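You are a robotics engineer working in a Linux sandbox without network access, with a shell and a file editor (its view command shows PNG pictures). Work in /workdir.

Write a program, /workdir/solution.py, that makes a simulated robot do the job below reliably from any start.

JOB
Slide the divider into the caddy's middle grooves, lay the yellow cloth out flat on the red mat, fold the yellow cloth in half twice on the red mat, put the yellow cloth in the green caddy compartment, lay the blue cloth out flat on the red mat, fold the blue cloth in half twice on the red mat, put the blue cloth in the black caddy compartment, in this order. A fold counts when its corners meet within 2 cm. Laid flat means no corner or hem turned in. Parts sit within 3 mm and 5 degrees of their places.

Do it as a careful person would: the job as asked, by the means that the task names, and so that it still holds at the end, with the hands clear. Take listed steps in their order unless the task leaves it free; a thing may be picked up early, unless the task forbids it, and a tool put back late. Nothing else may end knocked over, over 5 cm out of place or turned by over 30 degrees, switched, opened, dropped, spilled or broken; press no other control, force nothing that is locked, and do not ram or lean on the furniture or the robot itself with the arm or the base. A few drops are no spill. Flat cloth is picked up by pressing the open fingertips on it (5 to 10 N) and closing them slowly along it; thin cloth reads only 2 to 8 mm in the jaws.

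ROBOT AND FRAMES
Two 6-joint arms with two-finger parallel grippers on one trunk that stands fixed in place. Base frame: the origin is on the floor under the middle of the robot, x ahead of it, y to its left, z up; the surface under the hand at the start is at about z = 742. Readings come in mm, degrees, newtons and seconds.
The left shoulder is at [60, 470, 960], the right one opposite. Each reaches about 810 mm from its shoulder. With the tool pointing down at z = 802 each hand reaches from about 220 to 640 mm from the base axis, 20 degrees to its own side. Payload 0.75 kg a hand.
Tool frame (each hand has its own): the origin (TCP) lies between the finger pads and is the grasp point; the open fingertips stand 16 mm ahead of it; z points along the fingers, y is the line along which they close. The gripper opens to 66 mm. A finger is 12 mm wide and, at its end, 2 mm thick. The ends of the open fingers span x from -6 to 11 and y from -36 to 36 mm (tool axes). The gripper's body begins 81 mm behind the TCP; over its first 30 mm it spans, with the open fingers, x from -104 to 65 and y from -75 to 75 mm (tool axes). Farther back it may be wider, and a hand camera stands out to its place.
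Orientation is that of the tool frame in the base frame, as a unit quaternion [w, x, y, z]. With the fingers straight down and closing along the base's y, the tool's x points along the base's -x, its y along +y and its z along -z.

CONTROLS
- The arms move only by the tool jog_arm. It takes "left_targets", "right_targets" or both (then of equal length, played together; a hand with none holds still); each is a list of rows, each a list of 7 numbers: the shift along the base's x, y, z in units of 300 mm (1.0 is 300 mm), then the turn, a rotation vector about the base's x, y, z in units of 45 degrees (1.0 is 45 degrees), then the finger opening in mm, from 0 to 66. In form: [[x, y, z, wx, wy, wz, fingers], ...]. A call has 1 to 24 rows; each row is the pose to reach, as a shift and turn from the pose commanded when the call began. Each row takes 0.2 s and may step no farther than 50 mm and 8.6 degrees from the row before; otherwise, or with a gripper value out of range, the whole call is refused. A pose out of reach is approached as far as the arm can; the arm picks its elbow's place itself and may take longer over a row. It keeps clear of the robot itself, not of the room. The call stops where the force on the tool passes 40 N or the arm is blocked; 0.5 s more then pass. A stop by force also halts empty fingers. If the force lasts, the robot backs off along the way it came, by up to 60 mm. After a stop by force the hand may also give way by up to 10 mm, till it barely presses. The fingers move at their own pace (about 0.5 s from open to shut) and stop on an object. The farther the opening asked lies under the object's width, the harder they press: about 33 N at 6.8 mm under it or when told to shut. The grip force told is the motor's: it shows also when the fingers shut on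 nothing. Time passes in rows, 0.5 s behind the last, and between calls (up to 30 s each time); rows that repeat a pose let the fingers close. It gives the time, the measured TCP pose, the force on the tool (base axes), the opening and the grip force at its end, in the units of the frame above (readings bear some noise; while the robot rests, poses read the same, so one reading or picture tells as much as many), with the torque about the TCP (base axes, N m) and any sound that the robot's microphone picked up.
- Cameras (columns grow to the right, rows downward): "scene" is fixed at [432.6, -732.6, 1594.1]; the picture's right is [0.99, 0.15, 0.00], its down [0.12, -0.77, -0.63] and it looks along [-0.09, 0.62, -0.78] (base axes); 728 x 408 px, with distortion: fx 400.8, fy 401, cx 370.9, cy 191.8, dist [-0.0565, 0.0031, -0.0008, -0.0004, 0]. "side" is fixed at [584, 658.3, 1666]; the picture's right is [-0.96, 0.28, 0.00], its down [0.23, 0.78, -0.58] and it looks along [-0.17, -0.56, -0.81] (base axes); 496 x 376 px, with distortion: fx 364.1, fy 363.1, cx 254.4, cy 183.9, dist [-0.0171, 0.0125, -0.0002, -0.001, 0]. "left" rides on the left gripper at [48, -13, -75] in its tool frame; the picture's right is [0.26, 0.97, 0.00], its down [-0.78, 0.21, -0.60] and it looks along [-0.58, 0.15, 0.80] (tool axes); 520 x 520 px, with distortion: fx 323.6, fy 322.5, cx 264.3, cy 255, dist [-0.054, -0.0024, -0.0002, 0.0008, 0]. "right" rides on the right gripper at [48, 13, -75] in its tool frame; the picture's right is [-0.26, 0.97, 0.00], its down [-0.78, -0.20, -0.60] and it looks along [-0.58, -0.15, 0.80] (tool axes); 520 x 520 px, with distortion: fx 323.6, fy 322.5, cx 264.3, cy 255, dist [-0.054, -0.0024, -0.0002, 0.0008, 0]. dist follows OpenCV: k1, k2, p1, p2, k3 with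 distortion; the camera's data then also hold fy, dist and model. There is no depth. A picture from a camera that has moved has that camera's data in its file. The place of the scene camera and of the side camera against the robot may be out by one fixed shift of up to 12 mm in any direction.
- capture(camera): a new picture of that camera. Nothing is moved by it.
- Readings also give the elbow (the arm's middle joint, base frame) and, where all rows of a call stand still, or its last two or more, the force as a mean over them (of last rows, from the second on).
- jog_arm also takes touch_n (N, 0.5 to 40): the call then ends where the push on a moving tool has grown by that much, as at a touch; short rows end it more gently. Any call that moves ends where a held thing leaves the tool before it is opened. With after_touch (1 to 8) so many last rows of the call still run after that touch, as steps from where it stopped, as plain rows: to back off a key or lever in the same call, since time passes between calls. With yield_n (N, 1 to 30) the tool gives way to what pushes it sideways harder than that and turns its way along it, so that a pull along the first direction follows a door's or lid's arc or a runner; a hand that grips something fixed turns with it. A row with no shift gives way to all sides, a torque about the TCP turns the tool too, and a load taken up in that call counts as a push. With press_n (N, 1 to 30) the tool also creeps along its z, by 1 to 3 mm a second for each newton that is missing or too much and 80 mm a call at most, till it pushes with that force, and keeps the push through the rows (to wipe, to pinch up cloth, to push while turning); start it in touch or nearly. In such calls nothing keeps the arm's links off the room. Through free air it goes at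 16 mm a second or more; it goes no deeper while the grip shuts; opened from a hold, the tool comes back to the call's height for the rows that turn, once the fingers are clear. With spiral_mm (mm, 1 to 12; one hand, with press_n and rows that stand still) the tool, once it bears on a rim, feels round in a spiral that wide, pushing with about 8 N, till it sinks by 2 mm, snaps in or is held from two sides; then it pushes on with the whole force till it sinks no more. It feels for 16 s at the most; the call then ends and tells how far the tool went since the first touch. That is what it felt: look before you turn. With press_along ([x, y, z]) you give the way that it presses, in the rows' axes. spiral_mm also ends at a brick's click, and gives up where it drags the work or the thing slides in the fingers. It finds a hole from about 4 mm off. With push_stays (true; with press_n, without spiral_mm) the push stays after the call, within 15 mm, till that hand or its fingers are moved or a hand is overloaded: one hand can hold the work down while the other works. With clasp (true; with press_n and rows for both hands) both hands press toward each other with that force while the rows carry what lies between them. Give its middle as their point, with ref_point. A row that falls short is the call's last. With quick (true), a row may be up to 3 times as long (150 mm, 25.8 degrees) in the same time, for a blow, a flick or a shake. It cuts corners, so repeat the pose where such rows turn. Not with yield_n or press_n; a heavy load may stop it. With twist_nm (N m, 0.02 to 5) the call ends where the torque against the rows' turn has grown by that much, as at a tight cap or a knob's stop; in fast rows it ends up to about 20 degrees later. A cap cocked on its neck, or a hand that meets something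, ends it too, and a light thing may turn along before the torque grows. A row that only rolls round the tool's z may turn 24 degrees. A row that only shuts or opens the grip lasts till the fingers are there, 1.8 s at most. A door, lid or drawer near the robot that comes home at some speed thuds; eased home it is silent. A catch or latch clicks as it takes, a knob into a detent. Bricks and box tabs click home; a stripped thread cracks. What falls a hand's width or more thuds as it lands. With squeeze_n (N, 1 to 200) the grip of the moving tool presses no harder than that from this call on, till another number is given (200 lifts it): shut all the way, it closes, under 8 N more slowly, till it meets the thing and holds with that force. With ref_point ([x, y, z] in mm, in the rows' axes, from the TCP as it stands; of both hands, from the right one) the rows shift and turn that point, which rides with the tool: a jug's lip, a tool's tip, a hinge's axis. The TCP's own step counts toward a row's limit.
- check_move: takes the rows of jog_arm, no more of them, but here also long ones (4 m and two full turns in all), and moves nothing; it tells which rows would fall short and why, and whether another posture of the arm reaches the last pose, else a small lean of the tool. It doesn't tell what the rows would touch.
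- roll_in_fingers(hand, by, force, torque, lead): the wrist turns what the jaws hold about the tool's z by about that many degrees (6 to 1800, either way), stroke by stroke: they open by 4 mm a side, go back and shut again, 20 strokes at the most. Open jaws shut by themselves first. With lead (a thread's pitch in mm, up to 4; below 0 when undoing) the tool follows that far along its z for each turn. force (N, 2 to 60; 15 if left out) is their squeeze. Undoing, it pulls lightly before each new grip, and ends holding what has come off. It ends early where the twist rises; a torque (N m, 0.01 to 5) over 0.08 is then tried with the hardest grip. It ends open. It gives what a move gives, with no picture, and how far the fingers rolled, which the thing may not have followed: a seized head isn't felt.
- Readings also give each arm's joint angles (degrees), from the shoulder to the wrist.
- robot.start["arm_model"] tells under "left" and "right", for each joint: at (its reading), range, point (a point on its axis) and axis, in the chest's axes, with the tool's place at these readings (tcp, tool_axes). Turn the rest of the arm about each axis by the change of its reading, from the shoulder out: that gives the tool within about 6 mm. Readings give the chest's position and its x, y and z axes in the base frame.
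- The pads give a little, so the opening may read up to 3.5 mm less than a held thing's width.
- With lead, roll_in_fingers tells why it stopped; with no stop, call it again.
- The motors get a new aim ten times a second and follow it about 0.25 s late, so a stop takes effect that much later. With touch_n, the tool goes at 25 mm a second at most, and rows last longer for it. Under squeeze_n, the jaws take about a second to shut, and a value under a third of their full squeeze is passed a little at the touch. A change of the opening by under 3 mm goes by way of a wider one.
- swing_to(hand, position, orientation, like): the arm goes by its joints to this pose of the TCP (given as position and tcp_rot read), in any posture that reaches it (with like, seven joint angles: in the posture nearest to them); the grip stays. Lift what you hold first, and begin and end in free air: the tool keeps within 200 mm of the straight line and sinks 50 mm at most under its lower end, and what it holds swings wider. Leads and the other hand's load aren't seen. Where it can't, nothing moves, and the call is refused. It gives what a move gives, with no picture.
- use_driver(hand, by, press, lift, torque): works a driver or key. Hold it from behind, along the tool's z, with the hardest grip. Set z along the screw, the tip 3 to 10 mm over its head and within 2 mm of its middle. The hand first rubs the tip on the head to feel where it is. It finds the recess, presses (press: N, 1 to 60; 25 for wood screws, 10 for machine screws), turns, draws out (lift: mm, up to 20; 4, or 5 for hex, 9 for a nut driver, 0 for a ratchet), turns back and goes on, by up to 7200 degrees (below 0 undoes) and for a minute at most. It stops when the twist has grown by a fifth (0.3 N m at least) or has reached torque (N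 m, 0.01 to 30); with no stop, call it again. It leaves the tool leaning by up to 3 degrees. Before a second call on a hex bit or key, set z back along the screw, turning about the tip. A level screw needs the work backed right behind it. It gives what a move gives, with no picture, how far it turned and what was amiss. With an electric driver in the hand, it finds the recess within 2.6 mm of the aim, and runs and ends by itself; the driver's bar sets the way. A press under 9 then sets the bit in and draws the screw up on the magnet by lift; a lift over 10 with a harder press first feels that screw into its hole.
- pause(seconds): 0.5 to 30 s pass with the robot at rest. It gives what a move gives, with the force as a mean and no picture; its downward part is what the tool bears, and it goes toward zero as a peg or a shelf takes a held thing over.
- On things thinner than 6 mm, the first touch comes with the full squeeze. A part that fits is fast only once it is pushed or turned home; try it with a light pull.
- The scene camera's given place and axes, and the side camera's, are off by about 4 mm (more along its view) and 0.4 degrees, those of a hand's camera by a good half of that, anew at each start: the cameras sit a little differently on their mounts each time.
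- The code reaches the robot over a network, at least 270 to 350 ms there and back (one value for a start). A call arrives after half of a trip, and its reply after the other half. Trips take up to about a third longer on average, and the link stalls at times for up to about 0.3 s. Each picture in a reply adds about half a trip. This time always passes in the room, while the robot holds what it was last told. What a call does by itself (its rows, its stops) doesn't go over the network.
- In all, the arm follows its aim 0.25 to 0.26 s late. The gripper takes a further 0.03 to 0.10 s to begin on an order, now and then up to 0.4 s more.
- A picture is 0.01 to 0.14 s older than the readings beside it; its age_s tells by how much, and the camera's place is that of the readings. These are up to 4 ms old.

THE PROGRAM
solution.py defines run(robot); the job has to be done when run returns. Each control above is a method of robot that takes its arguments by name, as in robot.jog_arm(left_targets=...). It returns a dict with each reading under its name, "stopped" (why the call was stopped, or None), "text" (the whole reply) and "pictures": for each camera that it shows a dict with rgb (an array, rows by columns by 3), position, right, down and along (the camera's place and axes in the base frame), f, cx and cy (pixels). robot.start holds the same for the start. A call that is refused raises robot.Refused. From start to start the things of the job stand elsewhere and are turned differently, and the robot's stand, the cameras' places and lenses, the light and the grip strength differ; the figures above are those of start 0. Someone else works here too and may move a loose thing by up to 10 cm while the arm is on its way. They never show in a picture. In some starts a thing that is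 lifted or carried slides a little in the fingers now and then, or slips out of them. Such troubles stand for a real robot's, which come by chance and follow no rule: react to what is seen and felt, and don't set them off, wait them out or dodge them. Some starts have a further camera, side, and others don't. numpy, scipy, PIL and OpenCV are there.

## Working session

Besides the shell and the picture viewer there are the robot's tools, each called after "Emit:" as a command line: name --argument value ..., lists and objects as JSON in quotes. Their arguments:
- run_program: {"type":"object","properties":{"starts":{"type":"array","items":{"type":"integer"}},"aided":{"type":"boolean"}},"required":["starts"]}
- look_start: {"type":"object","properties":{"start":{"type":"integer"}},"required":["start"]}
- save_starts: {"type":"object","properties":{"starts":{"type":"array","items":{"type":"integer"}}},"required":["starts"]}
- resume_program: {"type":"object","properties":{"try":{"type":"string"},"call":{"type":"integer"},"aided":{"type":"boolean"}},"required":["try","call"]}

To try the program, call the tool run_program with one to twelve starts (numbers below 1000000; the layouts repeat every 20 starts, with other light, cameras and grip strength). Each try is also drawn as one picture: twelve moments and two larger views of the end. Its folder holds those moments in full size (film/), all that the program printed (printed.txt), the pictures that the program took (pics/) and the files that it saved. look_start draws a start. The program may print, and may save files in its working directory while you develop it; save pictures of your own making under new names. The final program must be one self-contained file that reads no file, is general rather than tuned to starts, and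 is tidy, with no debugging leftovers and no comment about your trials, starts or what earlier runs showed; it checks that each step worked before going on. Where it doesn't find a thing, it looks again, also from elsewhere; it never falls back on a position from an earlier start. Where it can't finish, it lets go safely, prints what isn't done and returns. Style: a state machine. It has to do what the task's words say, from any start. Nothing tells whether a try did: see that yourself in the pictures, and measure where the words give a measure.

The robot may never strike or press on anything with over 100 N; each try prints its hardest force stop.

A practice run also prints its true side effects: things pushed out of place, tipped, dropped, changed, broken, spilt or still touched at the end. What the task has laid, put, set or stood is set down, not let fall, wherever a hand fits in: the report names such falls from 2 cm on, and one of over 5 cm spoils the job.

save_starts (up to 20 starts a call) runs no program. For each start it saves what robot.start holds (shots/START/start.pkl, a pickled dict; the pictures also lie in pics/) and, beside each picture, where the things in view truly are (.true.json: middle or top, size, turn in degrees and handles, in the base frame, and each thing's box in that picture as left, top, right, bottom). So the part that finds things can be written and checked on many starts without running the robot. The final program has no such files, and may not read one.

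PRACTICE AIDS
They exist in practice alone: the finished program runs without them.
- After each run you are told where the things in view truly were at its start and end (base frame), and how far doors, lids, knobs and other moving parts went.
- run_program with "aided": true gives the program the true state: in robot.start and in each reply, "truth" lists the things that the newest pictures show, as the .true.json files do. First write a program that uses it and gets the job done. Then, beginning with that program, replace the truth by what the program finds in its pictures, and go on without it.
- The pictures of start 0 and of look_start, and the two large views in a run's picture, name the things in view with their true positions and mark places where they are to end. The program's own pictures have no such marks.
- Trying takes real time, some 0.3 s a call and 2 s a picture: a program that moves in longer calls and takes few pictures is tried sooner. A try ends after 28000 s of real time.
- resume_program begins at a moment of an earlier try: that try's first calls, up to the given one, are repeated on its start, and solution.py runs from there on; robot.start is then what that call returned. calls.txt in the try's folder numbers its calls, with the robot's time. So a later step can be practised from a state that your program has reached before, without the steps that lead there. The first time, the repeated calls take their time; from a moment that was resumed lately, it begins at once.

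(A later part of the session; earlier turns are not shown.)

```bash
cd /workdir; cat src/f_cloth_job.py
```

```text
# ---------------------------------------------------------------- the work on one cloth

PINCH_TRIES = ((0.3, 7), (1.3, 10), (-1.0, 10))


def lookout(rig, mat, hand, x=10, y=205, z=1025, yaw=127):
    """A pose high on the hand's own side of the mat, its camera looking inward."""
    side = SIDE[hand]
    return rig.arms[hand].leaning(at(mat.world([x, y * side]), z), mat.yaw - yaw * side, grip=OPEN)


class ClothJob(Machine):
    FIRST = "inspect"
    LIMITS = dict(inspect=70, search=5, fetch=5, take_any=16, draw_out=30, take_tail=44, take_neighbour=24, smooth=18,
                  unroll=18, pull=18, press_corner=18, fold_once=8, check_once=8, bare_hem=14, take_hem=16, fold_twice=8,
                  check_twice=12, peel=8, stow=6, check_stowed=4)
    PACKET = np.array([392.0, -25.0])

    def __init__(self, rig, mat, caddy, colour, side):
        self.rig, self.mat, self.caddy, self.colour, self.side = rig, mat, caddy, colour, side
        self.views, self.chart = [], None
        self.missed = []
        self.holder, self.last, self.smoothed, self.slid, self.pressed, self.bared = None, None, 0, 0, 0, 0
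        self.cornered, self.drawn, self.crease = False, 0, None
        self.lies = {}
        self.lane = mat.origin[1] / 2

    @property
    def compartment(self):
        return self.caddy.world([self.side * Caddy.COMPARTMENT, 0])

    # -- looking

    def see(self, poses, fixed=False):
        for hand in poses:
            self.rig.untangle(hand)
        self.rig.move(poses)
        self.views = [self.rig.look(hand, self.mat) for hand in poses]
        self.views += [self.rig.look(camera) for camera in self.rig.fixed if fixed]
        self.chart = Chart(self.mat, self.colour, self.views)
        return self.chart.area > 3000

    def see_mat(self):
        return self.see({hand: lookout(self.rig, self.mat, hand) for hand in HANDS})

    def see_packet(self):
        place = Frame(self.PACKET, self.mat.yaw)
        return self.see({hand: lookout(self.rig, place, hand, 0, 150, 930, 90) for hand in HANDS})

    def is_on_mat(self):
        return (np.abs(self.mat.local(self.chart.outline()[0])) < MAT_HALF + 3).all()

    def is_spread(self):
        """Whether the cloth lies flat on the mat, the tips of its corners apart."""
        quad = Quad(self.chart)
        return (self.is_on_mat() and quad.free > 0.85 and quad.sides.min() > CLOTH - 8
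                and self.chart.area > 0.975 * CLOTH ** 2 and quad.missing.max() < 20 and quad.wavy < 8)

    def best_corner(self, hand, cost, reach=38):
        def total(corner):
            return corner.doubt + cost(corner) + 1.5 * sum(length(corner.tip - tip) < 25 for tip in self.missed)

        corners = [corner for corner in self.chart.corners(reach)
                   if corner_pinch(self.rig, hand, corner, corner.inward, OPEN, 0) is not None]
        return min(corners, key=total, default=None)

    def near_corners(self):
        """The two ends of the hem nearest to the robot, if the cloth lies mostly open."""
        if self.chart.area < 0.56 * CLOTH ** 2:
            return None
        corners = self.chart.corners()
        ends = {hand: min(corners, key=lambda corner: length(corner.tip - spot) + 4 * corner.doubt)
                for hand, spot in zip(HANDS, Quad(self.chart).corners)}
        return ends if 200 < length(ends["left"].tip - ends["right"].tip) < CLOTH + 35 else None

    # -- taking hold

    def take(self, corners, closings, opening, turn_by, depth):
        """Pinch corners, aiming again from just above them. Gives whether all are held."""
        rig, hands = self.rig, list(corners)

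        def aim(hand, attempt):
            corner = corners[hand]
            closing = closings[hand] if attempt < 2 else left_of(closings[hand]) + closings[hand]
            pose = corner_pinch(rig, hand, corner, closing, opening, turn_by, depth + 5 * attempt)
            if pose and length(pose.lean) > 8:
                return corner_pinch(rig, hand, corner, closing, opening, turn_by, depth + 5 * attempt + 4) or pose
            return pose

        def spaced(poses):
            return apart(rig, poses) if len(poses) > 1 else poses

        for attempt, (tilt, press) in enumerate(PINCH_TRIES):
            aims = {hand: aim(hand, attempt) for hand in corners}
            if None in aims.values() or rig.move({hand: viewing(pose) for hand, pose in spaced(aims).items()}):
                break
            closer = Chart(self.mat, self.colour, self.views + [rig.look(hand, self.mat) for hand in corners])
            if closer.area < 3000:
                break
            for hand, corner in corners.items():
                again = min(closer.corners(corner.reach), default=corner,
                            key=lambda other: length(other.tip - corner.tip) + 4 * other.doubt)
                corners[hand] = again if length(again.tip - corner.tip) < (40 if attempt else 25) else corner
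            if any(np.linalg.norm(closer.outline()[0] - corner.tip, axis=1).min() > 15 for corner in corners.values()):
                break
            aims = spaced({hand: aim(hand, attempt) or pose for hand, pose in aims.items()})
            self.lies.update({hand: heading(corner.inward) - aims[hand].yaw for hand, corner in corners.items()})
            if pinch(rig, {hand: tilted(pose, toward(rig.arms[hand].radial(pose.tip)), tilt)
                           for hand, pose in aims.items()}, press=press):
                self.missed = []
                return True
            corners = {hand: corner for hand, corner in corners.items() if not rig.holds(hand)}
            unpinch(rig, dict.fromkeys(corners, np.zeros(2)), opening)
        self.missed += [corner.tip for corner in corners.values()]
        let_go(rig, [hand for hand in hands if rig.holds(hand)], opening)
        return False

    def take_along_hem(self, hand, corner, opening, turn_by, depth):
        longer = max(corner.runs, key=lambda end: length(end - corner.tip))
        return self.take({hand: corner}, {hand: unit(longer - corner.tip)}, opening, turn_by, depth)

    def start_again(self):
        let_go(self.rig, [hand for hand in HANDS if self.rig.arms[hand].grip == 0], OPEN, MAT_Z + 18)
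        return "inspect"

    def held_gap(self):
        return length(self.rig.pose("left").tip - self.rig.pose("right").tip)

    # -- states

    def inspect(self):
        if not (self.see_mat() and self.is_on_mat()):
            self.views += [self.rig.look(camera) for camera in self.rig.fixed]
            rough = Chart(self.mat, self.colour, self.views)
            x, y = self.mat.local(rough.middle) if rough.area > 3000 else (30, 320)
            self.chart = rough
            if y > 150:
                self.see({"left": lookout(self.rig, self.mat, "left", x - 20, y + 60, 1025, 90)}, fixed=True)
            if self.chart.area < 3000:
                return "search"
        last, self.last, share = self.last, None, self.chart.area / CLOTH ** 2
        if self.is_spread():
            return "press_corner" if Quad(self.chart).missing.max() > 6.5 and self.pressed < 4 else "fold_once"
        if last == "smooth" and share > 0.7:
            return "unroll"
        if last in ("unroll", "press_corner") and share > 0.88:
            return "pull"
        if last == "pull" and share > 0.93 and self.slid < 2:
            return "unroll"
        return "smooth" if self.smoothed < 4 and self.near_corners() else "take_any"

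    def search(self):
        """Look for the cloth farther off, on both sides."""
        rig = self.rig
        x, y = 90 * toward(135 * self.visits["search"]) + [0, 340]
        if self.see({"left": lookout(rig, self.mat, "left", x, y, 1060, 70)}, fixed=True):
            return "fetch"
        caddy, self.views = see_caddy(rig, self.mat, self.caddy, self.visits["search"] - 1)
        self.caddy = caddy or self.caddy
        self.chart = Chart(self.caddy, self.colour, self.views, Caddy.FLOOR + 3)
        return "fetch" if self.chart.area > 3000 else "inspect"

    def fetch(self):
        """Pinch the cloth wherever there is room for the fingers, and bring it to the middle of the mat."""
        rig, chart = self.rig, self.chart
        spots = chart.mat.world(np.argwhere(chart.mask) + chart.LOW)
        local = np.abs(self.caddy.local(spots))
        room = np.minimum(np.abs((Caddy.HALF - local).min(axis=1)), np.where(local[:, 1] < 140, local[:, 0], 99))
        depth = ndimage.distance_transform_edt(chart.mask)[chart.mask]
        spot = spots[np.argmax(np.minimum(depth, 45) - 3 * np.maximum(45 - room, 0) - spots[:, 0] / 50)]
        hand = "left" if self.mat.local(spot)[1] > 0 else "right"
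        pose = pinch_at(rig, hand, spot, toward(rig.arms[hand].radial(spot) + 90), PINCH + 8, z=Caddy.FLOOR + 4)
        if pose and not rig.move({hand: pose.but(by=120 * UP)}) and pinch(rig, {hand: pose}, press=9):
            far, near = self.mat.world([20, -SIDE[hand] * 20]), self.mat.world([-60, SIDE[hand] * 70])
            rig.move({hand: [Pose(at(xy, z), pose.yaw, grip=0) for xy, z in
                             ((spot, 1080), (far, 1080), (far, 950), (near, 790))]}, step=36)
        return self.start_again()

    def take_any(self):
        """Take the corner that looks most like a true one, lying flat."""
        self.holder = "left" if self.mat.local(self.chart.middle)[1] > 30 else "right"

        points = self.chart.outline()[0]

        def cost(corner):
            """A point with the whole diagonal behind it is a true corner, whatever its shape."""
            sure = np.linalg.norm(points - corner.tip, axis=1).max() > 1.2 * CLOTH
            hem = min(max(length(end - corner.tip) for end in corner.runs), 100)
            return length(corner.tip - self.mat.origin) / 200 - hem / 100 - sure * (0.8 * corner.doubt + 1)

        corner = self.best_corner(self.holder, cost, 17)
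        if corner is None:
            return "fetch"
        self.smoothed, self.drawn, self.cornered = 0, 0, False
        self.note = (self.mat.local(corner.tip).round().tolist(), round(corner.doubt, 1))
        turn_by = wrap(heading(np.subtract(*self.trail())) - heading(corner.inward))
        face_down = 180 * (abs(turn_by) > 163)
        if not self.take_along_hem(self.holder, corner, PINCH, wrap(turn_by + face_down), 12):
            return "inspect"
        self.lies[self.holder] += face_down
        return "draw_out"

    def trail(self):
        """Where the holding hand begins and ends when it draws the cloth out."""
        side, y = SIDE[self.holder], 0.6 * self.mat.origin[1]
        return np.array([265, y - side * 170]), np.array([620, y + side * 130])

    def draw_out(self):
        """Let the cloth hang from one hand and draw it over the mat, so that a corner trails behind."""
        rig, hand, (start, end) = self.rig, self.holder, self.trail()
        now, radial = rig.pose(hand), rig.arms[hand].radial((start + end) / 2)
        yaw = heading(start - end) - self.lies[hand] + (0, 30, -30)[self.drawn % 3]
        yaw = radial + np.clip(wrap(yaw - radial), -140, 140)
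        hang = 400 if self.cornered or self.drawn % 2 == 0 else 300
        here = now.tip[:2]
        way = [Pose(at(here, 980), now.yaw, grip=0), Pose(at((here + start) / 2, 1215), yaw, grip=0),
               Pose(at(start, 1215), yaw, grip=0)]
        fall = [Pose(at(start + share * (end - start), MAT_Z + height), yaw, grip=0)
                for share, height in ((0.1, hang + 18), (0.75, 0.6 * hang), (1, 108))]
        self.drawn += 1
        ways = {hand: way, OTHER[hand]: rig.way_aside(OTHER[hand])[1:] if rig.pose(OTHER[hand]).tip[2] > 880 else
                rig.way_aside(OTHER[hand])}
        if rig.move(ways):
            return self.start_again()
        if self.visits["draw_out"] > 1:
            shake(rig, hand)
        rig.pause(3.5)
        return self.start_again() if rig.move({hand: fall}, step=32) or not rig.holds(hand) else "take_tail"

    def tail(self):
        """The point of the cloth that lies farthest from the holding hand, and the way to it."""
        points, anchor = self.chart.outline()[0], self.rig.pose(self.holder).tip[:2]
        end = points[np.linalg.norm(points - anchor, axis=1).argmax()]
        return end, end - anchor

    def take_tail(self):
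        """Take the trailing corner if it lies flat. Held by two opposite corners, the cloth is laid as a triangle."""
        rig, hand, anchor = self.rig, OTHER[self.holder], self.rig.pose(self.holder).tip[:2]
        spot = np.array([0.62, 0.38]) @ self.trail()

        def cost(corner):
            return (length(self.tail()[1]) - length(corner.tip - anchor)) / 15

        for distance in (350, 300):
            if not self.see({hand: rig.arms[hand].aiming(at(spot, MAT_Z), -SIDE[hand] * 130, 8, distance)}, fixed=True):
                return self.start_again()
            spot = self.tail()[0]
            if self.views[0].inside(self.views[0].project(at(spot, MAT_Z)), 45).all():
                break
        corner, farthest = self.best_corner(hand, cost), length(self.tail()[1])
        self.note = corner and (round(corner.doubt, 1), round(cost(corner), 1), round(farthest))
        bearable = 4.5 if farthest > 328 else 0.7 + 0.6 * self.drawn
        if corner is None or corner.doubt + cost(corner) > bearable or len(self.missed) > 1:
            self.missed = []
            return "draw_out" if self.drawn < 4 else self.start_again()
        nearer = min(corner.edges, key=lambda edge: edge[0])
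        if not self.take({hand: corner}, {hand: nearer}, PINCH, -SIDE[hand] * 100, 14):
            return "take_tail"
        opposite = farthest > (270 if self.cornered else 290)
        if opposite and not lay(rig, np.array([282, self.mat.origin[1] + 20]), 90, self.held_gap() + 10, 205, 320):
            return self.start_again()
        let_go(rig, [self.holder], OPEN, MAT_Z + (4 if opposite else 20))
        self.holder, self.cornered, self.drawn = hand, True, 0
        return "take_neighbour" if opposite else "draw_out"

    def take_neighbour(self):
        """Take the trailing tip, which is a corner next to the held one, and lay the cloth open."""
        hand, anchor = OTHER[self.holder], self.rig.pose(self.holder).tip[:2]
        if not self.see({hand: lookout(self.rig, self.mat, hand, 30, 130, 1010, 110)}, fixed=True):
            return self.start_again()

        def outer_hem(corner):
            return max(corner.runs, key=lambda end: unit(end - corner.tip) @ unit(corner.tip - anchor)) - corner.tip

        def cost(corner):
            fits = corner.tip[0] - anchor[0] > 150 and 200 < length(corner.tip - anchor) < CLOTH + 10
            return (length(outer_hem(corner)) < 90) * 0.7 + (not fits) * 9 - (corner.tip[0] - anchor[0] - 200) / 100

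        corner = self.best_corner(hand, cost)
        if corner is None or corner.doubt + cost(corner) > 5 or len(self.missed) > 2:
            self.missed = []
            return "draw_out"
        turn_by = wrap(90 - heading(SIDE[hand] * (corner.tip - anchor)))
        if not (self.take({hand: corner}, {hand: unit(outer_hem(corner))}, PINCH, turn_by, 14)
                if length(outer_hem(corner)) >= 90 else self.take_along_hem(hand, corner, PINCH, turn_by, 14)):
            return "take_neighbour"
        return self.lay_open()

    def lay_open(self):
        span = np.clip(self.held_gap(), CLOTH - 2 * PINCH + 20, CLOTH - 24)
        lay(self.rig, np.array([598, self.lane]), 90, span, 255, -345)
        self.smoothed = 0
        return self.start_again()

    def smooth(self):
        """Lift the cloth by its near hem and draw it flat."""
        corners = self.near_corners()
        hem = corners["left"].tip - corners["right"].tip
        self.smoothed += 1
        if not self.take(corners, dict.fromkeys(HANDS, left_of(unit(hem))), PINCH, wrap(90 - heading(hem)), 12):
            return "inspect"
        if not lay(self.rig, np.array([284, self.lane]), 90, self.held_gap() + 6, 240, 330):
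            return self.start_again()
        let_go(self.rig, HANDS, PINCH + 12)
        self.last, self.slid, self.pressed = "smooth", 0, 0
        return "inspect"

    def shortfall(self):
        """By how much the cloth is shorter than it should be from its near hem to its far one."""
        quad = Quad(self.chart)
        lines = np.linspace(quad.corners[0], quad.corners[1], 31)[1:-1]
        steps = np.arange(-40, 360)[:, None] * unit(quad.middles[2] - quad.middles[0])
        return CLOTH - min(self.chart.covers(start + steps).sum() for start in lines[1:-1])

    def slide_by_side(self, side, distance):
        """Slide the cloth by two of its corners, outward over the side between them."""
        shape = Folded(self.chart)
        outward = -shape.inwards[side]
        along = left_of(outward)
        ends = [(shape.tips[side] + 22 * along - 15 * outward, distance * outward - 8 * along),
                (shape.tips[(side + 1) % 4] - 22 * along - 15 * outward, distance * outward + 8 * along)]
        ends.sort(key=lambda end: -end[0][1])
        sweep(self.rig, *({hand: end[k] for hand, end in zip(HANDS, ends)} for k in (0, 1)))

    def unroll(self):
        """Slide the cloth away from its tucked hem, which clings to the mat and rolls out."""
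        room = 640 - self.chart.outline()[0][:, 0].max()
        self.slide_by_side(2, max(min(2 * self.shortfall() + 10, room), 20))
        self.last, self.slid = "unroll", self.slid + 1
        return "inspect"

    def pull(self):
        """Slide the cloth back, which draws the last wrinkles out."""
        reaches = self.chart.outline()[0][:, 0]
        wanted = max(2 * self.shortfall() + 10, reaches.max() - self.mat.origin[0] - MAT_HALF[0] + 30)
        self.slide_by_side(0, max(min(wanted, reaches.min() - 265), 20))
        self.last = "pull"
        return "inspect"

    def press_corner(self):
        """Press a corner flat whose tip curls up, first at its root and then at its end."""
        quad = Quad(self.chart)
        self.last, self.pressed = "press_corner", self.pressed + 1
        worst = quad.missing.argmax()
        inward = unit(self.chart.middle - quad.corners[worst])
        self.note = int(worst), quad.missing.round().tolist()
        press_flat(self.rig, "right" if worst in (1, 2) else "left",
                   [quad.corners[worst] + depth * inward for depth in (quad.missing[worst] + 5, 6)], inward)
        return "inspect"

    def look_closer(self, poses):
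        """Look from just above some pinches. Gives whether the cloth still lies as before."""
        rig = self.rig
        if rig.move({hand: [pose.but(by=at((0, SIDE[hand] * max(0, 130 - SIDE[hand] * pose.tip[1]) * (len(poses) - 1)), 150)),
                            pose.but(by=100 * UP)] for hand, pose in poses.items()}):
            return False
        views = [rig.look(hand, self.mat) for hand in poses]
        stayed = not Chart(self.mat, self.colour, views).has_left(self.chart)
        self.views += views
        self.chart = Chart(self.mat, self.colour, self.views)
        return stayed and self.chart.area > 3000

    def pinch_surely(self, poses, within, nudge=(0, 0)):
        """Pinch, and pinch again a little farther on with a hand that has missed. Gives whether all hold."""
        rig = self.rig
        for attempt, (tilt, press) in enumerate(PINCH_TRIES):
            pinch(rig, {hand: tilted(pose.but(by=attempt * at(nudge, 0)), toward(rig.arms[hand].radial(pose.tip)), tilt)
                        for hand, pose in poses.items()}, press=press, within=within)
            poses = {hand: pose for hand, pose in poses.items() if not (rig.holds(hand) and rig.opening(hand) < 7)}
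            if not poses:
                return True
            unpinch(rig, dict.fromkeys(poses, np.zeros(2)), PINCH)
        return False

    def fold_once(self):
        """Lift the cloth by the ends of its middle line, and lay the hanging halves down together."""
        rig = self.rig

        def aim():
            _, right, _, left = Quad(self.chart).middles
            inward = unit(left - right)
            poses = {hand: line_pinch(rig, hand, end + 1.5 * left_of(inward) - 12 * SIDE[hand] * inward, -SIDE[hand] * inward)
                     for hand, end in zip(HANDS, (left, right))}
            return None if None in poses.values() else poses

        poses = aim()
        if poses is None:
            self.last = "unroll"
            return "pull"
        if not (self.look_closer(poses) and self.pinch_surely(aim() or poses, 3.0)
                and lay(rig, np.array([430, 80]), 0, self.held_gap() + 18, 124, 185, 20)):
            return self.start_again()
        let_go(rig, HANDS, 22, MAT_Z + 11, (0, 14))
        self.bared = 0
        return "check_once"

    def check_once(self):
        if not self.see_mat():
            return "inspect"
        shape = Folded(self.chart)
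        self.note = [Folded(Chart(self.mat, self.colour, [view])).sides[::2].round().tolist() for view in self.views]
        if shape.sides[::2].max() > 200 or shape.sides[1::2].min() < 250:
            return "inspect"
        return "bare_hem" if shape.sides[::2].max() < 165 and shape.sides[1::2].min() > 280 else "peel"

    def hem(self):
        """The middle of the halved cloth's open side, and the way from there to the middle of its crease."""
        _, hem, _, crease = Folded(self.chart).middles
        return hem, unit(crease - hem)

    def bare_hem(self):
        """Slide the middle of the upper hem back a little, so that the lower one can be pinched."""
        hem, inward = self.hem()
        self.crease = Folded(self.chart).middles[3] + V['shift'] * left_of(inward)
        self.bared += 1
        sweep(self.rig, {"right": hem + (6 + 10 * self.bared) * inward}, {"right": V['bare'] * inward})
        return "take_hem"

    def take_hem(self):
        """Pinch the lower hem and lift it a little, to see that no cloth stays on the mat under it."""
        rig = self.rig

        def aim():
            hem, inward = self.hem()
            return line_pinch(rig, "right", hem + V['inset'] * inward + V['shift'] * left_of(inward), inward)

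        pose = aim()
        if pose is None or not self.look_closer({"right": pose}):
            return "check_once"
        pose, (hem, inward) = aim() or pose, self.hem()
        if self.pinch_surely({"right": pose}, 2.0, 2 * inward):
            now = rig.pose("right")
            rig.move({"right": now.but(lean=29 * inward).with_tip_at(at(now.tip[:2] + V['push'] * inward, MAT_Z + 42))}, step=15)
            under = hem + np.mgrid[10:28, -12:12].T.reshape(-1, 2) @ [inward, left_of(inward)]
            left = Chart(self.mat, self.colour, [rig.look("right")]).covers(under).mean()
            self.note = round(left, 2), rig.opening("right")
            if rig.holds("right") and left < 0.2:
                return "fold_twice"
            rig.move({"right": now}, step=15)
            unpinch(rig, {"right": np.zeros(2)}, PINCH)
        return "check_once" if self.bared < 3 else "peel"

    def fold_twice(self):
        """Lift the halved cloth by its crease too, and lay it down as before."""
        rig, held = self.rig, self.rig.pose("right")
        inward = unit(held.tip[:2] - self.crease)

        def aim():
            points = self.chart.outline()[0]
            edge = points[np.linalg.norm(points - self.crease, axis=1).argmin()]
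            spot = self.crease + ((edge - self.crease) @ inward + V['crease']) * inward
            pose = line_pinch(rig, "left", spot, inward, camera_inside=True)
            return pose and {"left": apart(rig, {"left": pose, "right": held}, ["left"])["left"]}

        poses = aim()
        if poses is None or rig.move({"left": [poses["left"].but(by=at(-away * inward, height))
                                               for away, height in ((120, 140), (5, 100))]}):
            return self.start_again()
        self.chart = Chart(self.mat, self.colour, [rig.look("left", self.mat)])
        if not (self.chart.area > 3000 and self.pinch_surely(aim() or poses, 2.5)
                and lay(rig, self.PACKET + [74, 0], 90, self.held_gap() + V['span'], 124, -V['travel'], 10, 1)):
            return self.start_again()
        let_go(rig, HANDS, 22, MAT_Z + 12, (14, 0))
        return "check_twice"

    def check_twice(self):
        if not self.see_packet():
            return "inspect"
        return "stow" if Folded(self.chart).sides.max() < 164 and self.chart.area < 24000 else "peel"

    def peel(self):
        """Take a badly folded cloth by its top corner, to open it again."""
        if not self.see_mat():
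            return "inspect"
        spot = Folded(self.chart).tips[1]
        corner = self.best_corner("right", lambda corner: length(corner.tip - spot) / 15)
        if corner is None or not self.take({"right": corner}, {"right": toward(0)}, PINCH, 0, 22):
            return "inspect"
        self.holder, self.cornered, self.drawn, self.smoothed = "right", True, 0, 0
        return "draw_out"

    def stow(self):
        """Lift the packet by the middle of its last crease, and lay it into the compartment."""
        rig, shape = self.rig, Folded(self.chart)
        rig.park("left")
        self.caddy = see_caddy(rig, self.mat, self.caddy)[0] or self.caddy
        edge, inward, way = shape.middles[2], shape.inwards[2], toward(-90 + wrap(self.caddy.yaw, 180))
        turn_by = wrap(heading(way) - heading(-inward))
        pose = edge_pinch(rig, "right", edge, inward, 36, 7, turn_by)
        if pose is None or rig.move({"right": viewing(pose)}):
            return "inspect"
        if Chart(self.mat, self.colour, [rig.look("right", self.mat)]).has_left(self.chart):
            return "check_twice"
        if not pinch(rig, {"right": pose}, {"right": inward * (pose.grip / 2 + 4)}):
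            let_go(rig, ["right"], PINCH)
            return "check_twice"
        now = rig.pose("right")

        def station(along, height, tilt=0):
            tip = at(self.compartment + along * way, Caddy.FLOOR + height)
            return Pose(tip, now.yaw + turn_by, -tilt * way, 0).with_tip_at(tip)

        rig.move({"right": [now.but(by=at(inward * 25, 90), lean=(0, 0)), now.but(by=at(inward * 50, 190), lean=(0, 0)),
                            station(-120, 190)]}, step=34, rest=2)
        if rig.holds("right"):
            rig.move({"right": [station(-120, 145), station(-65, 122), station(0, 60, 10), station(40, 24, 20),
                                station(56, 14, 20)]}, step=22)
        let_go(rig, ["right"], 26, Caddy.FLOOR + 12 if rig.holds("right") else np.inf, 8 * way)
        return "check_stowed"

    def check_stowed(self):
        rig = self.rig
        rig.move({"right": rig.pose("right").but(by=60 * UP, grip=OPEN)})
        rig.move({"right": rig.arms["right"].aiming(at(self.compartment - [0, 25], Caddy.FLOOR), 90, -2, 380)})
        self.views = [rig.look("right")]
        self.chart = Chart(self.caddy, self.colour, self.views, Caddy.FLOOR + 4)
        if self.chart.area < 3000:
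            return "inspect"
        return "done" if Folded(self.chart).sides.max() < 175 and self.chart.area > 17000 else "fetch"
```

```bash
cd /workdir; cat src/c_arm.py src/e2_machine.py src/g_job.py; cat dev/hook.py dev/e21.py dev/e22.py dev/build.sh
```

```text
# ---------------------------------------------------------------- arms

FINGER_PARTS = np.array([[(x, y, z) for z, xs, ys in part for x in xs for y in ys] for part in (
    ((17, (-8, 9), (-1.5, 4)), (-50, (-18, 24), (-1, 30))), ((-32, (-15, 21), (8, 60)), (-62, (-20, 26), (0, 60))))])


class Pose:
    """A hand's place, its heading about the vertical, the lean of its fingers and their opening."""

    def __init__(self, position, yaw, lean=(0.0, 0.0), grip=None):
        self.position = np.array(position, float)
        self.yaw = float(yaw)
        self.lean = np.array(lean, float)
        self.grip = grip

    @classmethod
    def of(cls, position, matrix, near_yaw):
        fingers = matrix[:, 2]
        lean = unit(fingers[:2]) * math.degrees(math.acos(np.clip(-fingers[2], -1, 1)))
        upright = turn([-lean[1], lean[0], 0]) @ matrix
        return cls(position, near_yaw + wrap(heading(-upright[:2, 0]) - near_yaw), lean)

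    @property
    def matrix(self):
        return tool(self.yaw, length(self.lean), heading(self.lean))

    @property
    def tip(self):
        return self.position + self.matrix @ FINGERTIP

    def but(self, position=None, yaw=None, lean=None, grip=None, by=(0, 0, 0)):
        return Pose((self.position if position is None else position) + np.asarray(by, float),
                    self.yaw if yaw is None else yaw, self.lean if lean is None else lean,
                    self.grip if grip is None else grip)

    def with_tip_at(self, tip):
        return self.but(by=np.asarray(tip, float) - self.tip)

    def blend(self, other, share):
        return Pose(self.position + share * (other.position - self.position),
                    self.yaw + share * (other.yaw - self.yaw), self.lean + share * (other.lean - self.lean),
                    self.grip + share * (other.grip - self.grip))


class Arm:
    """One arm's geometry, and a model of how far its readings lie from the truth.

    The model holds six joint offsets, a shift of the base and the hand camera's seat. It is learnt
    from the edges of the mat in the hand camera's pictures.
    """

    SPAN = 588.0
    PRIOR = np.r_[1.0, 0.5, 0.6, 2.5, 1.6, 2.2, 10.0, 10.0, 2.0, 2.6, 1.5, 2.6, 0.2, 0.2, 0.1]
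    BALLS = np.array([[0, 50, -98, 33], [0, -50, -98, 33], [-80, 0, -85, 33], [-40, 0, -110, 25], [45, 0, -88, 27],
                      [0, 0, -105, 40], [0, 0, -150, 42], [0, 25, -50, 25], [0, -25, -50, 25], [0, 0, -5, 30]])
    SLACK = np.diag([0.4, 0.4, 0.4, 0.05, 0.05, 0.05]) ** 2

    def __init__(self, hand, start):
        model = start["arm_model"][hand]
        points = np.array(model["point"], float)
        self.hand = hand
        self.shoulder = points[1] + start["chest position"]
        self.upper = length(points[3] - points[1])
        self.fore = length(points[5] - points[3])
        self.wrist_to_tcp = length(np.array(model["tcp"]) - points[5])
        self.grip = OPEN
        self.information = np.diag(self.PRIOR ** -2.0)
        self.evidence = np.zeros(len(self.PRIOR))
        self.errors = np.zeros(len(self.PRIOR))

    def radial(self, position):
        return heading(np.asarray(position)[:2] - self.shoulder[:2])

    def within_turn(self, position, yaw):
        """The heading nearest to this one that the wrist reaches there without going round."""
        radial = self.radial(position)
        return float(np.clip(yaw, radial - 165, radial + 165))

    def elbow_for(self, wrists):
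        """Where the elbow stands, upward, for wrists at these places."""
        way = wrists - self.shoulder
        flat = np.linalg.norm(way[..., :2], axis=-1, keepdims=True)
        span = np.clip(np.linalg.norm(way, axis=-1, keepdims=True), 50, self.upper + self.fore - 1)
        rise = (np.arctan2(way[..., 2:], flat)
                + np.arccos((self.upper ** 2 + span ** 2 - self.fore ** 2) / (2 * self.upper * span)))
        return self.shoulder + self.upper * (np.cos(rise) * way * [1, 1, 0] / flat + np.sin(rise) * UP)

    def bulk(self, pose):
        """Middles and radii of balls that fill the gripper and the forearm."""
        matrix = pose.matrix
        wrist = pose.position - self.wrist_to_tcp * matrix[:, 2]
        forearm = np.linspace(wrist, self.elbow_for(wrist), 7)
        return np.vstack([pose.position + self.BALLS[:, :3] @ matrix.T, forearm]), np.r_[self.BALLS[:, 3], [48] * 7]

    def joint_axes(self, pose):
        fingers = pose.matrix[:, 2]
        wrist = pose.position - self.wrist_to_tcp * fingers
        elbow = self.elbow_for(wrist)
        across = unit(np.cross(UP, wrist - self.shoulder))
        forearm = unit(wrist - elbow)
        return [(UP, self.shoulder), (across, self.shoulder), (across, elbow),
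                (forearm, wrist), (unit(np.cross(forearm, fingers)), wrist), (fingers, wrist)]

    def least_lean(self, read, way, most):
        """How much farther a pose has to lean that way for the arm to reach it, or None."""
        extra = np.arange(0, most, 1.0)
        leans = np.radians(read.lean + extra[:, None] * way)
        sizes = np.linalg.norm(leans, axis=1, keepdims=True) + 1e-9
        fingers = np.c_[leans / sizes * np.sin(sizes), -np.cos(sizes)]
        wrists = read.tip - (self.wrist_to_tcp + FINGERTIP[2]) * fingers
        elbows = self.elbow_for(wrists)
        forearms = (wrists - elbows) / self.fore
        across = np.cross(UP, unit(read.tip - self.shoulder))
        fits = ((np.linalg.norm(wrists - self.shoulder, axis=1) < self.SPAN)
                & (elbows[:, 2] > self.shoulder[2] + 0.22 * self.upper)
                & (np.cross(forearms, fingers) @ across > 0.17) & ((forearms * fingers).sum(axis=1) > -0.5))
        return float(extra[fits.argmax()]) if fits.any() else None

    def within_reach(self, read):
        out = toward(self.radial(read.tip))
        extra = self.least_lean(read, out, 95)
        return read.but(lean=read.lean + extra * out).with_tip_at(read.tip) if extra else read

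    def leaning(self, tip, yaw, level=False, least=0.0, grip=None):
        """The most upright pose with the fingertips there, or None; if level, both are at one height."""
        out = toward(self.radial(tip))
        way = toward(yaw) * np.sign(toward(yaw) @ out + 1e-9) if level else out
        pose = Pose(tip, yaw, least * way, grip).with_tip_at(tip)
        extra = self.least_lean(self.read_of(pose), way, 38 - least if level else 95)
        return None if extra is None else pose.but(lean=(least + extra + min(extra, 2)) * way).with_tip_at(tip)

    def aiming(self, target, yaw, tilt, distance):
        """A pose whose camera has a point clear of the fingers, on a line of sight so far off the vertical."""
        pose = Pose(target, yaw, (tilt - 13) * toward(yaw), OPEN)
        sight = at(math.sin(math.radians(tilt)) * toward(yaw), -math.cos(math.radians(tilt)))
        return pose.but(by=-distance * sight - pose.matrix @ [48, 0, -75])

    def error_terms(self, pose, camera=None):
        """How each of the model's numbers shifts and turns the tool, or else its camera, about the TCP."""
        terms = np.zeros((6, len(self.PRIOR)))
        for k, (axis, point) in enumerate(self.joint_axes(pose)):
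            terms[:, k] = np.r_[np.radians(np.cross(axis, pose.position - point)), axis]
        terms[:3, 6:9] = np.eye(3)
        if camera is not None:
            terms[:3, 9:12] = pose.matrix
            for k, axis in enumerate(pose.matrix.T):
                terms[:, 12 + k] = np.r_[np.radians(np.cross(axis, pose.position - camera)), axis]
        return terms

    def _moved(self, pose, sign):
        error = sign * self.error_terms(pose) @ self.errors
        return Pose.of(pose.position + error[:3], turn(error[3:]) @ pose.matrix, pose.yaw).but(grip=pose.grip)

    def true_of(self, read):
        return self._moved(read, 1)

    def read_of(self, true):
        return self._moved(true, -1)

    def learn(self, view, read, mat):
        fit = fit_to_mat(view, mat, read.position, 20.0, 6.0)
        if fit is None:
            return False
        terms = self.error_terms(read, view.position)
        noise = 0.2 * fit[1] + self.SLACK
        surprise = fit[0] - terms @ self.errors
        spread = noise + terms @ np.linalg.solve(self.information, terms.T)
        if surprise @ np.linalg.solve(spread, surprise) > 60:
            return False
        self.information += terms.T @ np.linalg.solve(noise, terms)
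        self.evidence += terms.T @ np.linalg.solve(noise, fit[0])
        self.errors = np.linalg.solve(self.information, self.evidence)
        return True

    def place_camera(self, view, read):
        error = self.error_terms(read, view.position) @ self.errors
        view.correct(error[:3], turn(error[3:]), read.position)


class Rig:
    """The robot: moves given as true poses, and pictures with true camera poses."""

    def __init__(self, robot):
        self.robot = robot
        self.reading = robot.start
        self.arms = {hand: Arm(hand, robot.start) for hand in HANDS}
        self.fixed = {name: None for name in ("scene", "side") if name in robot.start["pictures"]}
        self.casts = {}

    def read(self, hand):
        w, x, y, z = self.reading[hand + "_tcp_rot"]
        position = np.array(self.reading[hand + "_position"], float)
        pose = Pose.of(position, Rotation.from_quat([x, y, z, w]).as_matrix(), self.arms[hand].radial(position))
        return pose.but(grip=self.arms[hand].grip)

    def pose(self, hand):
        return self.arms[hand].true_of(self.read(hand))

    def opening(self, hand):
        return float(self.reading[hand + "_opening"])

    def clearance(self, poses):
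        """The gap between the two grippers and forearms; a hand with no pose given stays as it is."""
        (left, left_radii), (right, right_radii) = (self.arms[hand].bulk(poses.get(hand) or self.pose(hand))
                                                    for hand in HANDS)
        return float((np.linalg.norm(left[:, None] - right, axis=2) - left_radii[:, None] - right_radii).min())

    def way_aside(self, hand):
        """The way that takes a hand up and out to its own side."""
        now = self.pose(hand)
        return [now.but(by=UP * max(0, 900 - now.position[2])), Pose([350, SIDE[hand] * 400, 1050], -SIDE[hand] * 45)]

    def park(self, hand):
        return self.move({hand: self.way_aside(hand)})

    def untangle(self, hand):
        """Swing an arm whose wrist has flipped over back to its usual posture."""
        joints = self.reading[hand + "_joint angles"]
        if abs(joints[4]) < 100 and joints[5] > -5:
            return
        self.move({hand: self.pose(hand).but(by=80 * UP)})
        x, y, z, w = Rotation.from_matrix(tool(-SIDE[hand] * 45)).as_quat()
        self.reading = self.robot.swing_to(hand=hand, position=[380.0, SIDE[hand] * 300, 1020.0],
                                           orientation=[w, x, y, z], like=[28, 0, 0, 100, 0, 80, -17])

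    def picture(self, camera):
        view = View(self.robot.capture(camera=camera)["pictures"][camera], self.casts.get(camera))
        self.casts[camera] = view.cast
        return view

    def look(self, camera, learn_from=None):
        view = self.picture(camera)
        if camera in HANDS:
            if learn_from is not None:
                self.arms[camera].learn(view, self.read(camera), learn_from)
            self.arms[camera].place_camera(view, self.read(camera))
            pose = self.pose(camera)
            for part in FINGER_PARTS + [0, self.opening(camera) / 2, 0]:
                for side in (1, -1):
                    view.blank_out(pose.position + part * [1, side, 1] @ pose.matrix.T)
        elif self.fixed[camera] is not None:
            view.correct(self.fixed[camera][:3], turn(self.fixed[camera][3:]), view.position)
        return view

    def calibrate(self, mat):
        """Learn from the mat's edges where the hands and all the cameras truly are."""
        for x, y, z, yaw, lean in ((-150, 170, 900, -35, 0), (-40, 200, 880, -70, 24), (170, 210, 900, -135, 0),
                                   (50, 220, 960, -105, 0), (-110, 200, 1064, -62, 0)):
            self.move({hand: self.arms[hand].leaning(at(mat.world([x, y * side]), z), yaw * side, least=lean, grip=OPEN)
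                       for hand, side in SIDE.items()})
            for hand in HANDS:
                self.look(hand, mat)
        for camera in self.fixed:
            view = self.picture(camera)
            fit = fit_to_mat(view, mat, view.position, 12.0, 0.5)
            self.fixed[camera] = fit and fit[0]

    def jog(self, rows, **options):
        """Play rows of poses as they are to be read, as shifts from the present readings."""
        targets = {}
        for hand, poses in rows.items():
            now = self.read(hand)
            targets[hand + "_targets"] = [
                [*map(float, (pose.position - now.position) / 300),
                 *map(float, turn_vector(pose.matrix @ now.matrix.T) / 45), float(np.clip(pose.grip, 0, OPEN))]
                for pose in poses]
        try:
            self.reading = self.robot.jog_arm(**targets, **options)
        except self.robot.Refused as refusal:
            return str(refusal)
        for hand, poses in rows.items():
            self.arms[hand].grip = poses[-1].grip
        return self.reading["stopped"]

    def pause(self, seconds):
        self.reading = self.robot.pause(seconds=seconds)

    def rows_along(self, ways, step):
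        """Rows that take the hands together through their true poses, leaning where the reach asks for it."""
        rows = [{hand: self.read(hand) for hand in ways}]
        for k in range(max(map(len, ways.values()))):
            goals = {}
            for hand, way in ways.items():
                goal = self.arms[hand].read_of(way[min(k, len(way) - 1)])
                radial = self.arms[hand].radial(goal.position)
                goals[hand] = goal.but(yaw=radial + wrap(goal.yaw - radial),
                                       grip=rows[-1][hand].grip if goal.grip is None else goal.grip)
            for row in steps_between(rows[-1], goals, step, 7.0):
                row = {hand: self.arms[hand].within_reach(pose) for hand, pose in row.items()}
                rows += steps_between(rows[-1], row, 48.0, 8.0)
        return rows[1:]

    def move(self, ways, step=44.0, rest=0, **options):
        """Take the hands through their true poses. Gives why they stopped short, or None."""
        rows = self.rows_along({hand: way if isinstance(way, list) else [way] for hand, way in ways.items()}, step)
        gap = min(self.clearance({hand: self.arms[hand].true_of(pose) for hand, pose in row.items()}) for row in rows)
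        idle = [hand for hand in HANDS if hand not in ways and self.arms[hand].grip > 0]
        if idle and gap < min(40, self.clearance({}) - 3):
            self.park(idle[0])
        elif gap < min(-12, self.clearance({}) - 3):
            return "the other arm is in the way"
        rows += rows[-1:] * rest
        for _ in range(len(rows) // 20 + 4):
            now = {hand: self.read(hand) for hand in ways}
            now = {hand: pose.but(yaw=rows[0][hand].yaw + wrap(pose.yaw - rows[0][hand].yaw))
                   for hand, pose in now.items()}
            rows = steps_between(now, rows[0], 49.0, 8.2) + rows[1:]
            stopped = self.jog({hand: [row[hand] for row in rows[:24]] for hand in ways}, **options)
            cut = re.search(r"in row (\d+).*left the tool|out of reach.*?row (\d+)", self.reading["text"])
            if stopped and "left the tool" not in stopped:
                return stopped
            if cut and stopped and any(rows[0][hand].grip == rows[-1][hand].grip == 0 and not self.holds(hand)
                                       for hand in ways):
                return stopped
            rows = rows[int(cut.group(1) or cut.group(2)) if cut else 24:]
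            if not rows:
                return None
        return "out of reach"

    def holds(self, hand):
        return self.arms[hand].grip == 0 and self.opening(hand) > 0.6 and self.squeeze(hand) > 1.0

    def squeeze(self, hand):
        return float(self.reading[hand + "_gripper_force"])


def steps_between(starts, goals, step, twist):
    """Even steps of the hands from one set of poses to another."""
    count = 1
    for hand, start in starts.items():
        goal = goals[hand]
        turned = math.hypot(goal.yaw - start.yaw, length(goal.lean - start.lean))
        turned *= 1 + max(length(start.lean), length(goal.lean)) / 300
        count = max(count, math.ceil(length(goal.position - start.position) / step), math.ceil(turned / twist))
    return [{hand: start.blend(goals[hand], k / count) for hand, start in starts.items()} for k in range(1, count + 1)]


# ---------------------------------------------------------------- state machines

class Machine:
    """States are methods that give the name of the next state; each may be entered only so often."""

    FIRST = None
    LIMITS = {}

    def work(self):
        """Gives whether the machine came to its goal."""
        self.visits = dict.fromkeys(self.LIMITS, 0)
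        state = self.FIRST
        while state != "done":
            self.visits[state] += 1
            if self.visits[state] > self.LIMITS[state]:
                return False
            state = getattr(self, state)()
        return True


# ---------------------------------------------------------------- the whole job

class Job(Machine):
    FIRST = "find_mat"
    LIMITS = dict(find_mat=5, set_divider=1, stow_yellow=1, stow_blue=1, give_up=0)
    STEPS = dict(set_divider="sliding the divider into the caddy's middle grooves",
                 stow_yellow="laying out, folding and stowing the yellow cloth",
                 stow_blue="laying out, folding and stowing the blue cloth")

    def __init__(self, rig):
        self.rig = rig
        self.mat = self.caddy = self.green_side = None
        self.to_do = dict(self.STEPS)

    def after(self, state, worked):
        if not worked:
            return "give_up"
        del self.to_do[state]
        return next(iter(self.to_do), "done")

    def find_mat(self):
        rig, attempt = self.rig, self.visits["find_mat"] - 1
        if attempt:
            rig.move({hand: Pose([380, side * (640 - 120 * attempt), 1060], -side * (45 + 15 * attempt))
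                      for hand, side in SIDE.items()})
        mats = [find_mat(rig.picture(camera)) for camera in (HANDS if attempt > 1 else rig.fixed)]
        mats = [mat for mat in mats if mat]
        if not mats:
            return "find_mat"
        self.mat = Frame(np.mean([mat.origin for mat in mats], axis=0), np.mean([mat.yaw for mat in mats]))
        rig.calibrate(self.mat)
        return "set_divider"

    def set_divider(self):
        job = DividerJob(self.rig, self.mat)
        worked = job.work()
        self.caddy, self.green_side = job.caddy, job.green_side
        return self.after("set_divider", worked)

    def stow_yellow(self):
        return self.after("stow_yellow", ClothJob(self.rig, self.mat, self.caddy, "yellow", self.green_side).work())

    def stow_blue(self):
        return self.after("stow_blue", ClothJob(self.rig, self.mat, self.caddy, "blue", -self.green_side).work())


def run(robot):
    rig = Rig(robot)
    job = Job(rig)
    try:
        job.work()
    except robot.Refused as refusal:
        print("A move was refused:", refusal)
    let_go(rig, [hand for hand in HANDS if rig.arms[hand].grip == 0], OPEN)
    for hand in HANDS:
        rig.park(hand)
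    print("Not done: " + "; ".join(job.to_do.values()) if job.to_do else "The job is done.")


# ---- development hooks
import pickle, time, traceback, os, json, glob, sys
np.set_printoptions(suppress=True, precision=1, linewidth=170)
STATE = ['start']
def stack_tag():
    names = []; f = sys._getframe(1)
    while f:
        names.append(f.f_code.co_name); f = f.f_back
    skip = {'stack_tag', 'call', 'jog', 'move', 'look', 'picture', '_logged_look', '_logged_jog', '_logged_move', 'wrapped', 'work', 'run', 'experiment', '<module>', '<listcomp>', '<dictcomp>', 'snap', 'see_mat', 'take_along_hem', 'lay_by_near_hem', 'slide_by_side', '_run'}
    names = names[:names.index('work')] if 'work' in names else names[:6]
    names = [n for n in names if n not in skip][::-1]
    return STATE[0] + ' ' + '.'.join(names[1:])
class Logged:
    def __init__(s, robot):
        s._r = robot; s.start = robot.start; s.Refused = robot.Refused; s.log = []; s.n = 0; s.t0 = time.time(); s.last = robot.start; s.tag = ''
    def __getattr__(s, name):
        f = getattr(s._r, name)
        def call(**kw):
            t = time.time()
            rep = f(**kw); s.n += 1; tag = stack_tag() + s.tag
            if name == 'capture':
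                s.log.append(('cap', kw['camera'], dict(rep, reading=s.last, tag=tag, n=s.n)))
            else:
                if 'clock' in rep: s.last = rep
                s.log.append((name, kw, dict(rep, tag=tag, n=s.n, real=time.time() - t)))
            return rep
        return call
def say(*more):
    with open('trace.txt', 'a') as f: print(*more, file=f)
_jog = Rig.jog
def _logged_jog(rig, rows, **k):
    before = rig.reading['clock']; out = _jog(rig, rows, **k); r = rig.reading
    say('#%d %s t=%.1f n%d' % (rig.robot.n, stack_tag(), r['clock'], len(list(rows.values())[0])), (r['stopped'] or '')[:80], 'REACH' if 'out of reach' in r['text'] else '',
        *['| %s tip%s aim%s yaw%.0f lean%s F%s o%.1f g%.0f' % (h[0], rig.pose(h).tip, rig.arms[h].true_of(rows[h][-1]).tip, rig.pose(h).yaw, rig.pose(h).lean.round(), np.array(r[h + '_contact_force']).round(), r[h + '_opening'], r[h + '_gripper_force']) for h in rows])
    return out
Rig.jog = _logged_jog
_move0 = Rig.move
def _logged_move(rig, *a, **k):
    out = _move0(rig, *a, **k)
    if out: say('   MOVE', stack_tag(), out[:200])
    return out
Rig.move = _logged_move
_look = Rig.look
def _logged_look(self, camera, *a, **k):
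    v = _look(self, camera, *a, **k)
    p = self.robot.log[-1][2]['pictures'][camera]
    p['raw'] = {k: p[k] for k in ('position', 'right', 'down', 'along')}
    p['position'] = v.position; p['right'], p['down'], p['along'] = v.axes; p['cast'] = v.cast
    return v
Rig.look = _logged_look
def snap(rig, cams, tag):
    rig.robot.tag = ' ' + tag
    for c in cams: rig.look(c)
    rig.robot.tag = ''
def start_number(robot):
    return int(os.getcwd().split('start')[-1].split('_')[0])
def checkpoint(rig, name, **extra):
    pickle.dump(dict(arms={h: a.__dict__ for h, a in rig.arms.items()}, fixed=rig.fixed, casts=rig.casts, n=rig.robot.n, **extra), open('cp_%s.pkl' % name, 'wb'))
def wrap_states(cls):
    for name in [n for n in cls.LIMITS if hasattr(cls, n)]:
        def make(name, f):
            def wrapped(self):
                STATE[0] = '%s:%s%d' % (getattr(self, 'colour', 'd')[0], name, self.visits[name])
                if self.rig.reading['clock'] > globals().get('CLOCK', 1e9) + (100 if re.search('fold|check|stow', name) else 0):
                    say('== CLOCK'); self.visits[name] = 999; return name
                out = f(self); more = ''
                if name in ('inspect', 'check_once', 'check_twice', 'check_stowed') and self.chart is not None and self.chart.area > 3000:
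                    q = Quad(self.chart)
                    more = '%dk %s m%.0f r%.0f' % (self.chart.area // 1000, q.sides.round().astype(int), q.missing.max(), q.ragged) + ('@%d' % q.missing.argmax() if self.chart.area > 83000 else '')
                    if name != 'inspect':
                        fo = Folded(self.chart); more = '%.1fk %s b%s' % (self.chart.area / 1000, fo.sides.round().astype(int), np.round(fo.bulges).astype(int))
                    say('   corners', q.corners.round().tolist(), 'free %.2f' % q.free)
                say('==', STATE[0], '->', out, 't=%.0f real=%.0f' % (self.rig.reading['clock'], time.time() - self.rig.robot.t0), more, self.__dict__.pop('note', ''))
                return out
            return wrapped
        setattr(cls, name, make(name, getattr(cls, name)))
for _c in Machine.__subclasses__(): wrap_states(_c)
_cal = Rig.calibrate
def _logged_cal(rig, mat):
    _cal(rig, mat); say('calibrated', mat.origin, rig.arms['left'].errors, rig.arms['right'].errors, rig.fixed); checkpoint(rig, 'start', mat=mat.__dict__)
Rig.calibrate = _logged_cal
_run = globals().get('run')
def run(robot):
    robot = Logged(robot)
    try:
        (globals().get('experiment') or _run)(robot)
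    except Exception:
        traceback.print_exc(file=open('trace.txt', 'a')); print(traceback.format_exc()[-600:])
    finally:
        pickle.dump(robot.log, open('log.pkl', 'wb'))
def closeups(job, spot, z, views, tag):
    rig = job.rig
    for yaw, tilt, dist in views:
        if not rig.move({'right': rig.arms['right'].aiming(at(spot, z), yaw, tilt, dist)}):
            snap(rig, ['right'], 'closeup %s %.0f %.0f %.0f' % (tag, spot[0], spot[1], z))
_once = ClothJob.check_once
def check_once(self):
    out = _once(self)
    if out == 'bare_hem' and self.bared == 0:
        tips = Folded(self.chart).tips
        for k in (2, 1): closeups(self, tips[k], 745, [(90, 15, 170)], 'once')
    return out
ClothJob.check_once = check_once
_check = ClothJob.check_twice
def check_twice(self):
    out = _check(self)
    if self.chart.area > 3000: closeups(self, Folded(self.chart).tips[1], 747, [(45, 8, 175), (45, 48, 160)], 'twice')
    return out
ClothJob.check_twice = check_twice
_stowed = ClothJob.check_stowed
def check_stowed(self):
    out = _stowed(self)
    if self.chart.area > 3000:
        tips = Folded(self.chart).tips; self.tipsnote = tips
        closeups(self, tips[0], 752, [(-30, 5, 200), (-45, 30, 190)], 'stowed')
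    return 'done' if out == 'fetch' else out
ClothJob.check_stowed = check_stowed
_fold = ClothJob.fold_once
COUNT = [0]
def fold_once(self):
    k = K + 5 * COUNT[0]; COUNT[0] += 1
    V.update(bare=[16, 12, 20][k % 3], shift=[0, 4][k // 3 % 2]); self.note = (V['bare'], V['shift'])
    return _fold(self)
ClothJob.fold_once = fold_once
_pinch = pinch
def pinch(rig, poses, shifts=None, press=7, within=None):
    out = _pinch(rig, poses, shifts, press, within)
    say('PINCH', STATE[0], out, [(h, rig.opening(h), rig.squeeze(h), (rig.pose(h).tip - poses[h].tip).round(1).tolist()) for h in poses])
    if re.search('fold|stow|hem', STATE[0]): snap(rig, list(poses), 'shut')
    return out
_move = Rig.move
def wrapped(rig, ways, step=44.0, rest=0, **k):
    out = _move(rig, ways, step, rest, **k)
    if rest and re.search('twice|stow', STATE[0]): snap(rig, list(rig.fixed), 'hang')
    return out
Rig.move = wrapped
def experiment(robot):
    global CLOCK, K; CLOCK = 400; K = start_number(robot) % 12
    Job.STEPS = {k: Job.STEPS[k] for k in ('set_divider', 'stow_blue' if K >= 6 else 'stow_yellow')}
    _run(robot)
def glide(rig, poses, a, b, heights):
    def station(hand, h):
        out = toward(rig.arms[hand].radial(poses[hand].tip))
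        return poses[hand].but(by=at(h * (a * out + b * SIDE[hand] * left_of(out)), h))
    rig.move({h: [station(h, 90), station(h, heights[0])] for h in poses}, step=30)
    for k in heights[1:]:
        rig.move({h: station(h, k) for h in poses}, step=7)
def experiment(robot):
    K = start_number(robot)
    rig = Rig(robot); whole = Job(rig); whole.visits = dict(find_mat=1); whole.find_mat()
    if K < 192:
        whole.set_divider(); return
    n = 0
    for spots in ((np.array([430., 175]), np.array([430., -125])), (np.array([430., 240]), np.array([430., -55])), (np.array([430., 85]), np.array([560., -130]))):
        for a, b, heights, tilt, force in ((0.3, 0.3, (38, 19, 0), 0, 7), (0.3, 0.3, (38, 19, 6, 0), 0.25, 7), (-0.2, 0.3, (38, 19, 0), 0, 7),
                                           (0.3, 0.3, (28, 14, 0), 0, 4), (0.45, 0.3, (28, 14, 0), 0.12, 7), (None, 0, 0, 0, 7)):
            poses = {h: line_pinch(rig, h, s, np.array([0., -SIDE[h]])) for h, s in zip(HANDS, spots)}
            rig.move({h: p.but(by=100 * UP) for h, p in poses.items()})
            if a is None: touch_down(rig, poses)
            else: glide(rig, poses, a, b, heights)
            res = {h: [rig.pose(h).tip - poses[h].tip] for h in HANDS}
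            if tilt:
                for h in HANDS: rig.jog({h: [rig.read(h)] * 6}, press_n=force, press_along=[float(v) for v in at(-tilt * toward(rig.arms[h].radial(poses[h].tip)), -1)]); res[h].append(rig.pose(h).tip - poses[h].tip)
            else:
                rig.jog({h: [rig.read(h)] * 6 for h in HANDS}, press_n=force, press_along=DOWN)
                for h in HANDS: res[h].append(rig.pose(h).tip - poses[h].tip)
            rig.jog({h: [rig.read(h).but(grip=48 * (1 - s)) for s in np.r_[0, 0, np.arange(1, 7) / 6, 1]] for h in HANDS}, press_n=force, press_along=DOWN, squeeze_n=40)
            for h in HANDS:
                res[h].append(rig.pose(h).tip - poses[h].tip); out = toward(rig.arms[h].radial(poses[h].tip))
                say('LAND', n // 6, n % 6, h, *['%.1f %.1f %.1f' % (r[:2] @ out, SIDE[h] * r[:2] @ left_of(out), r[2]) for r in res[h]])
            n += 1
#!/bin/bash
# build.sh [experiment.py ...]: concatenates src (and the hooks with an experiment) into solution.py
cd /workdir
if [ -n "$1" ]; then cat src/*.py dev/hook.py "$@" > solution.py; else cat src/*.py > solution.py; fi
python3 -m py_compile solution.py && date
```

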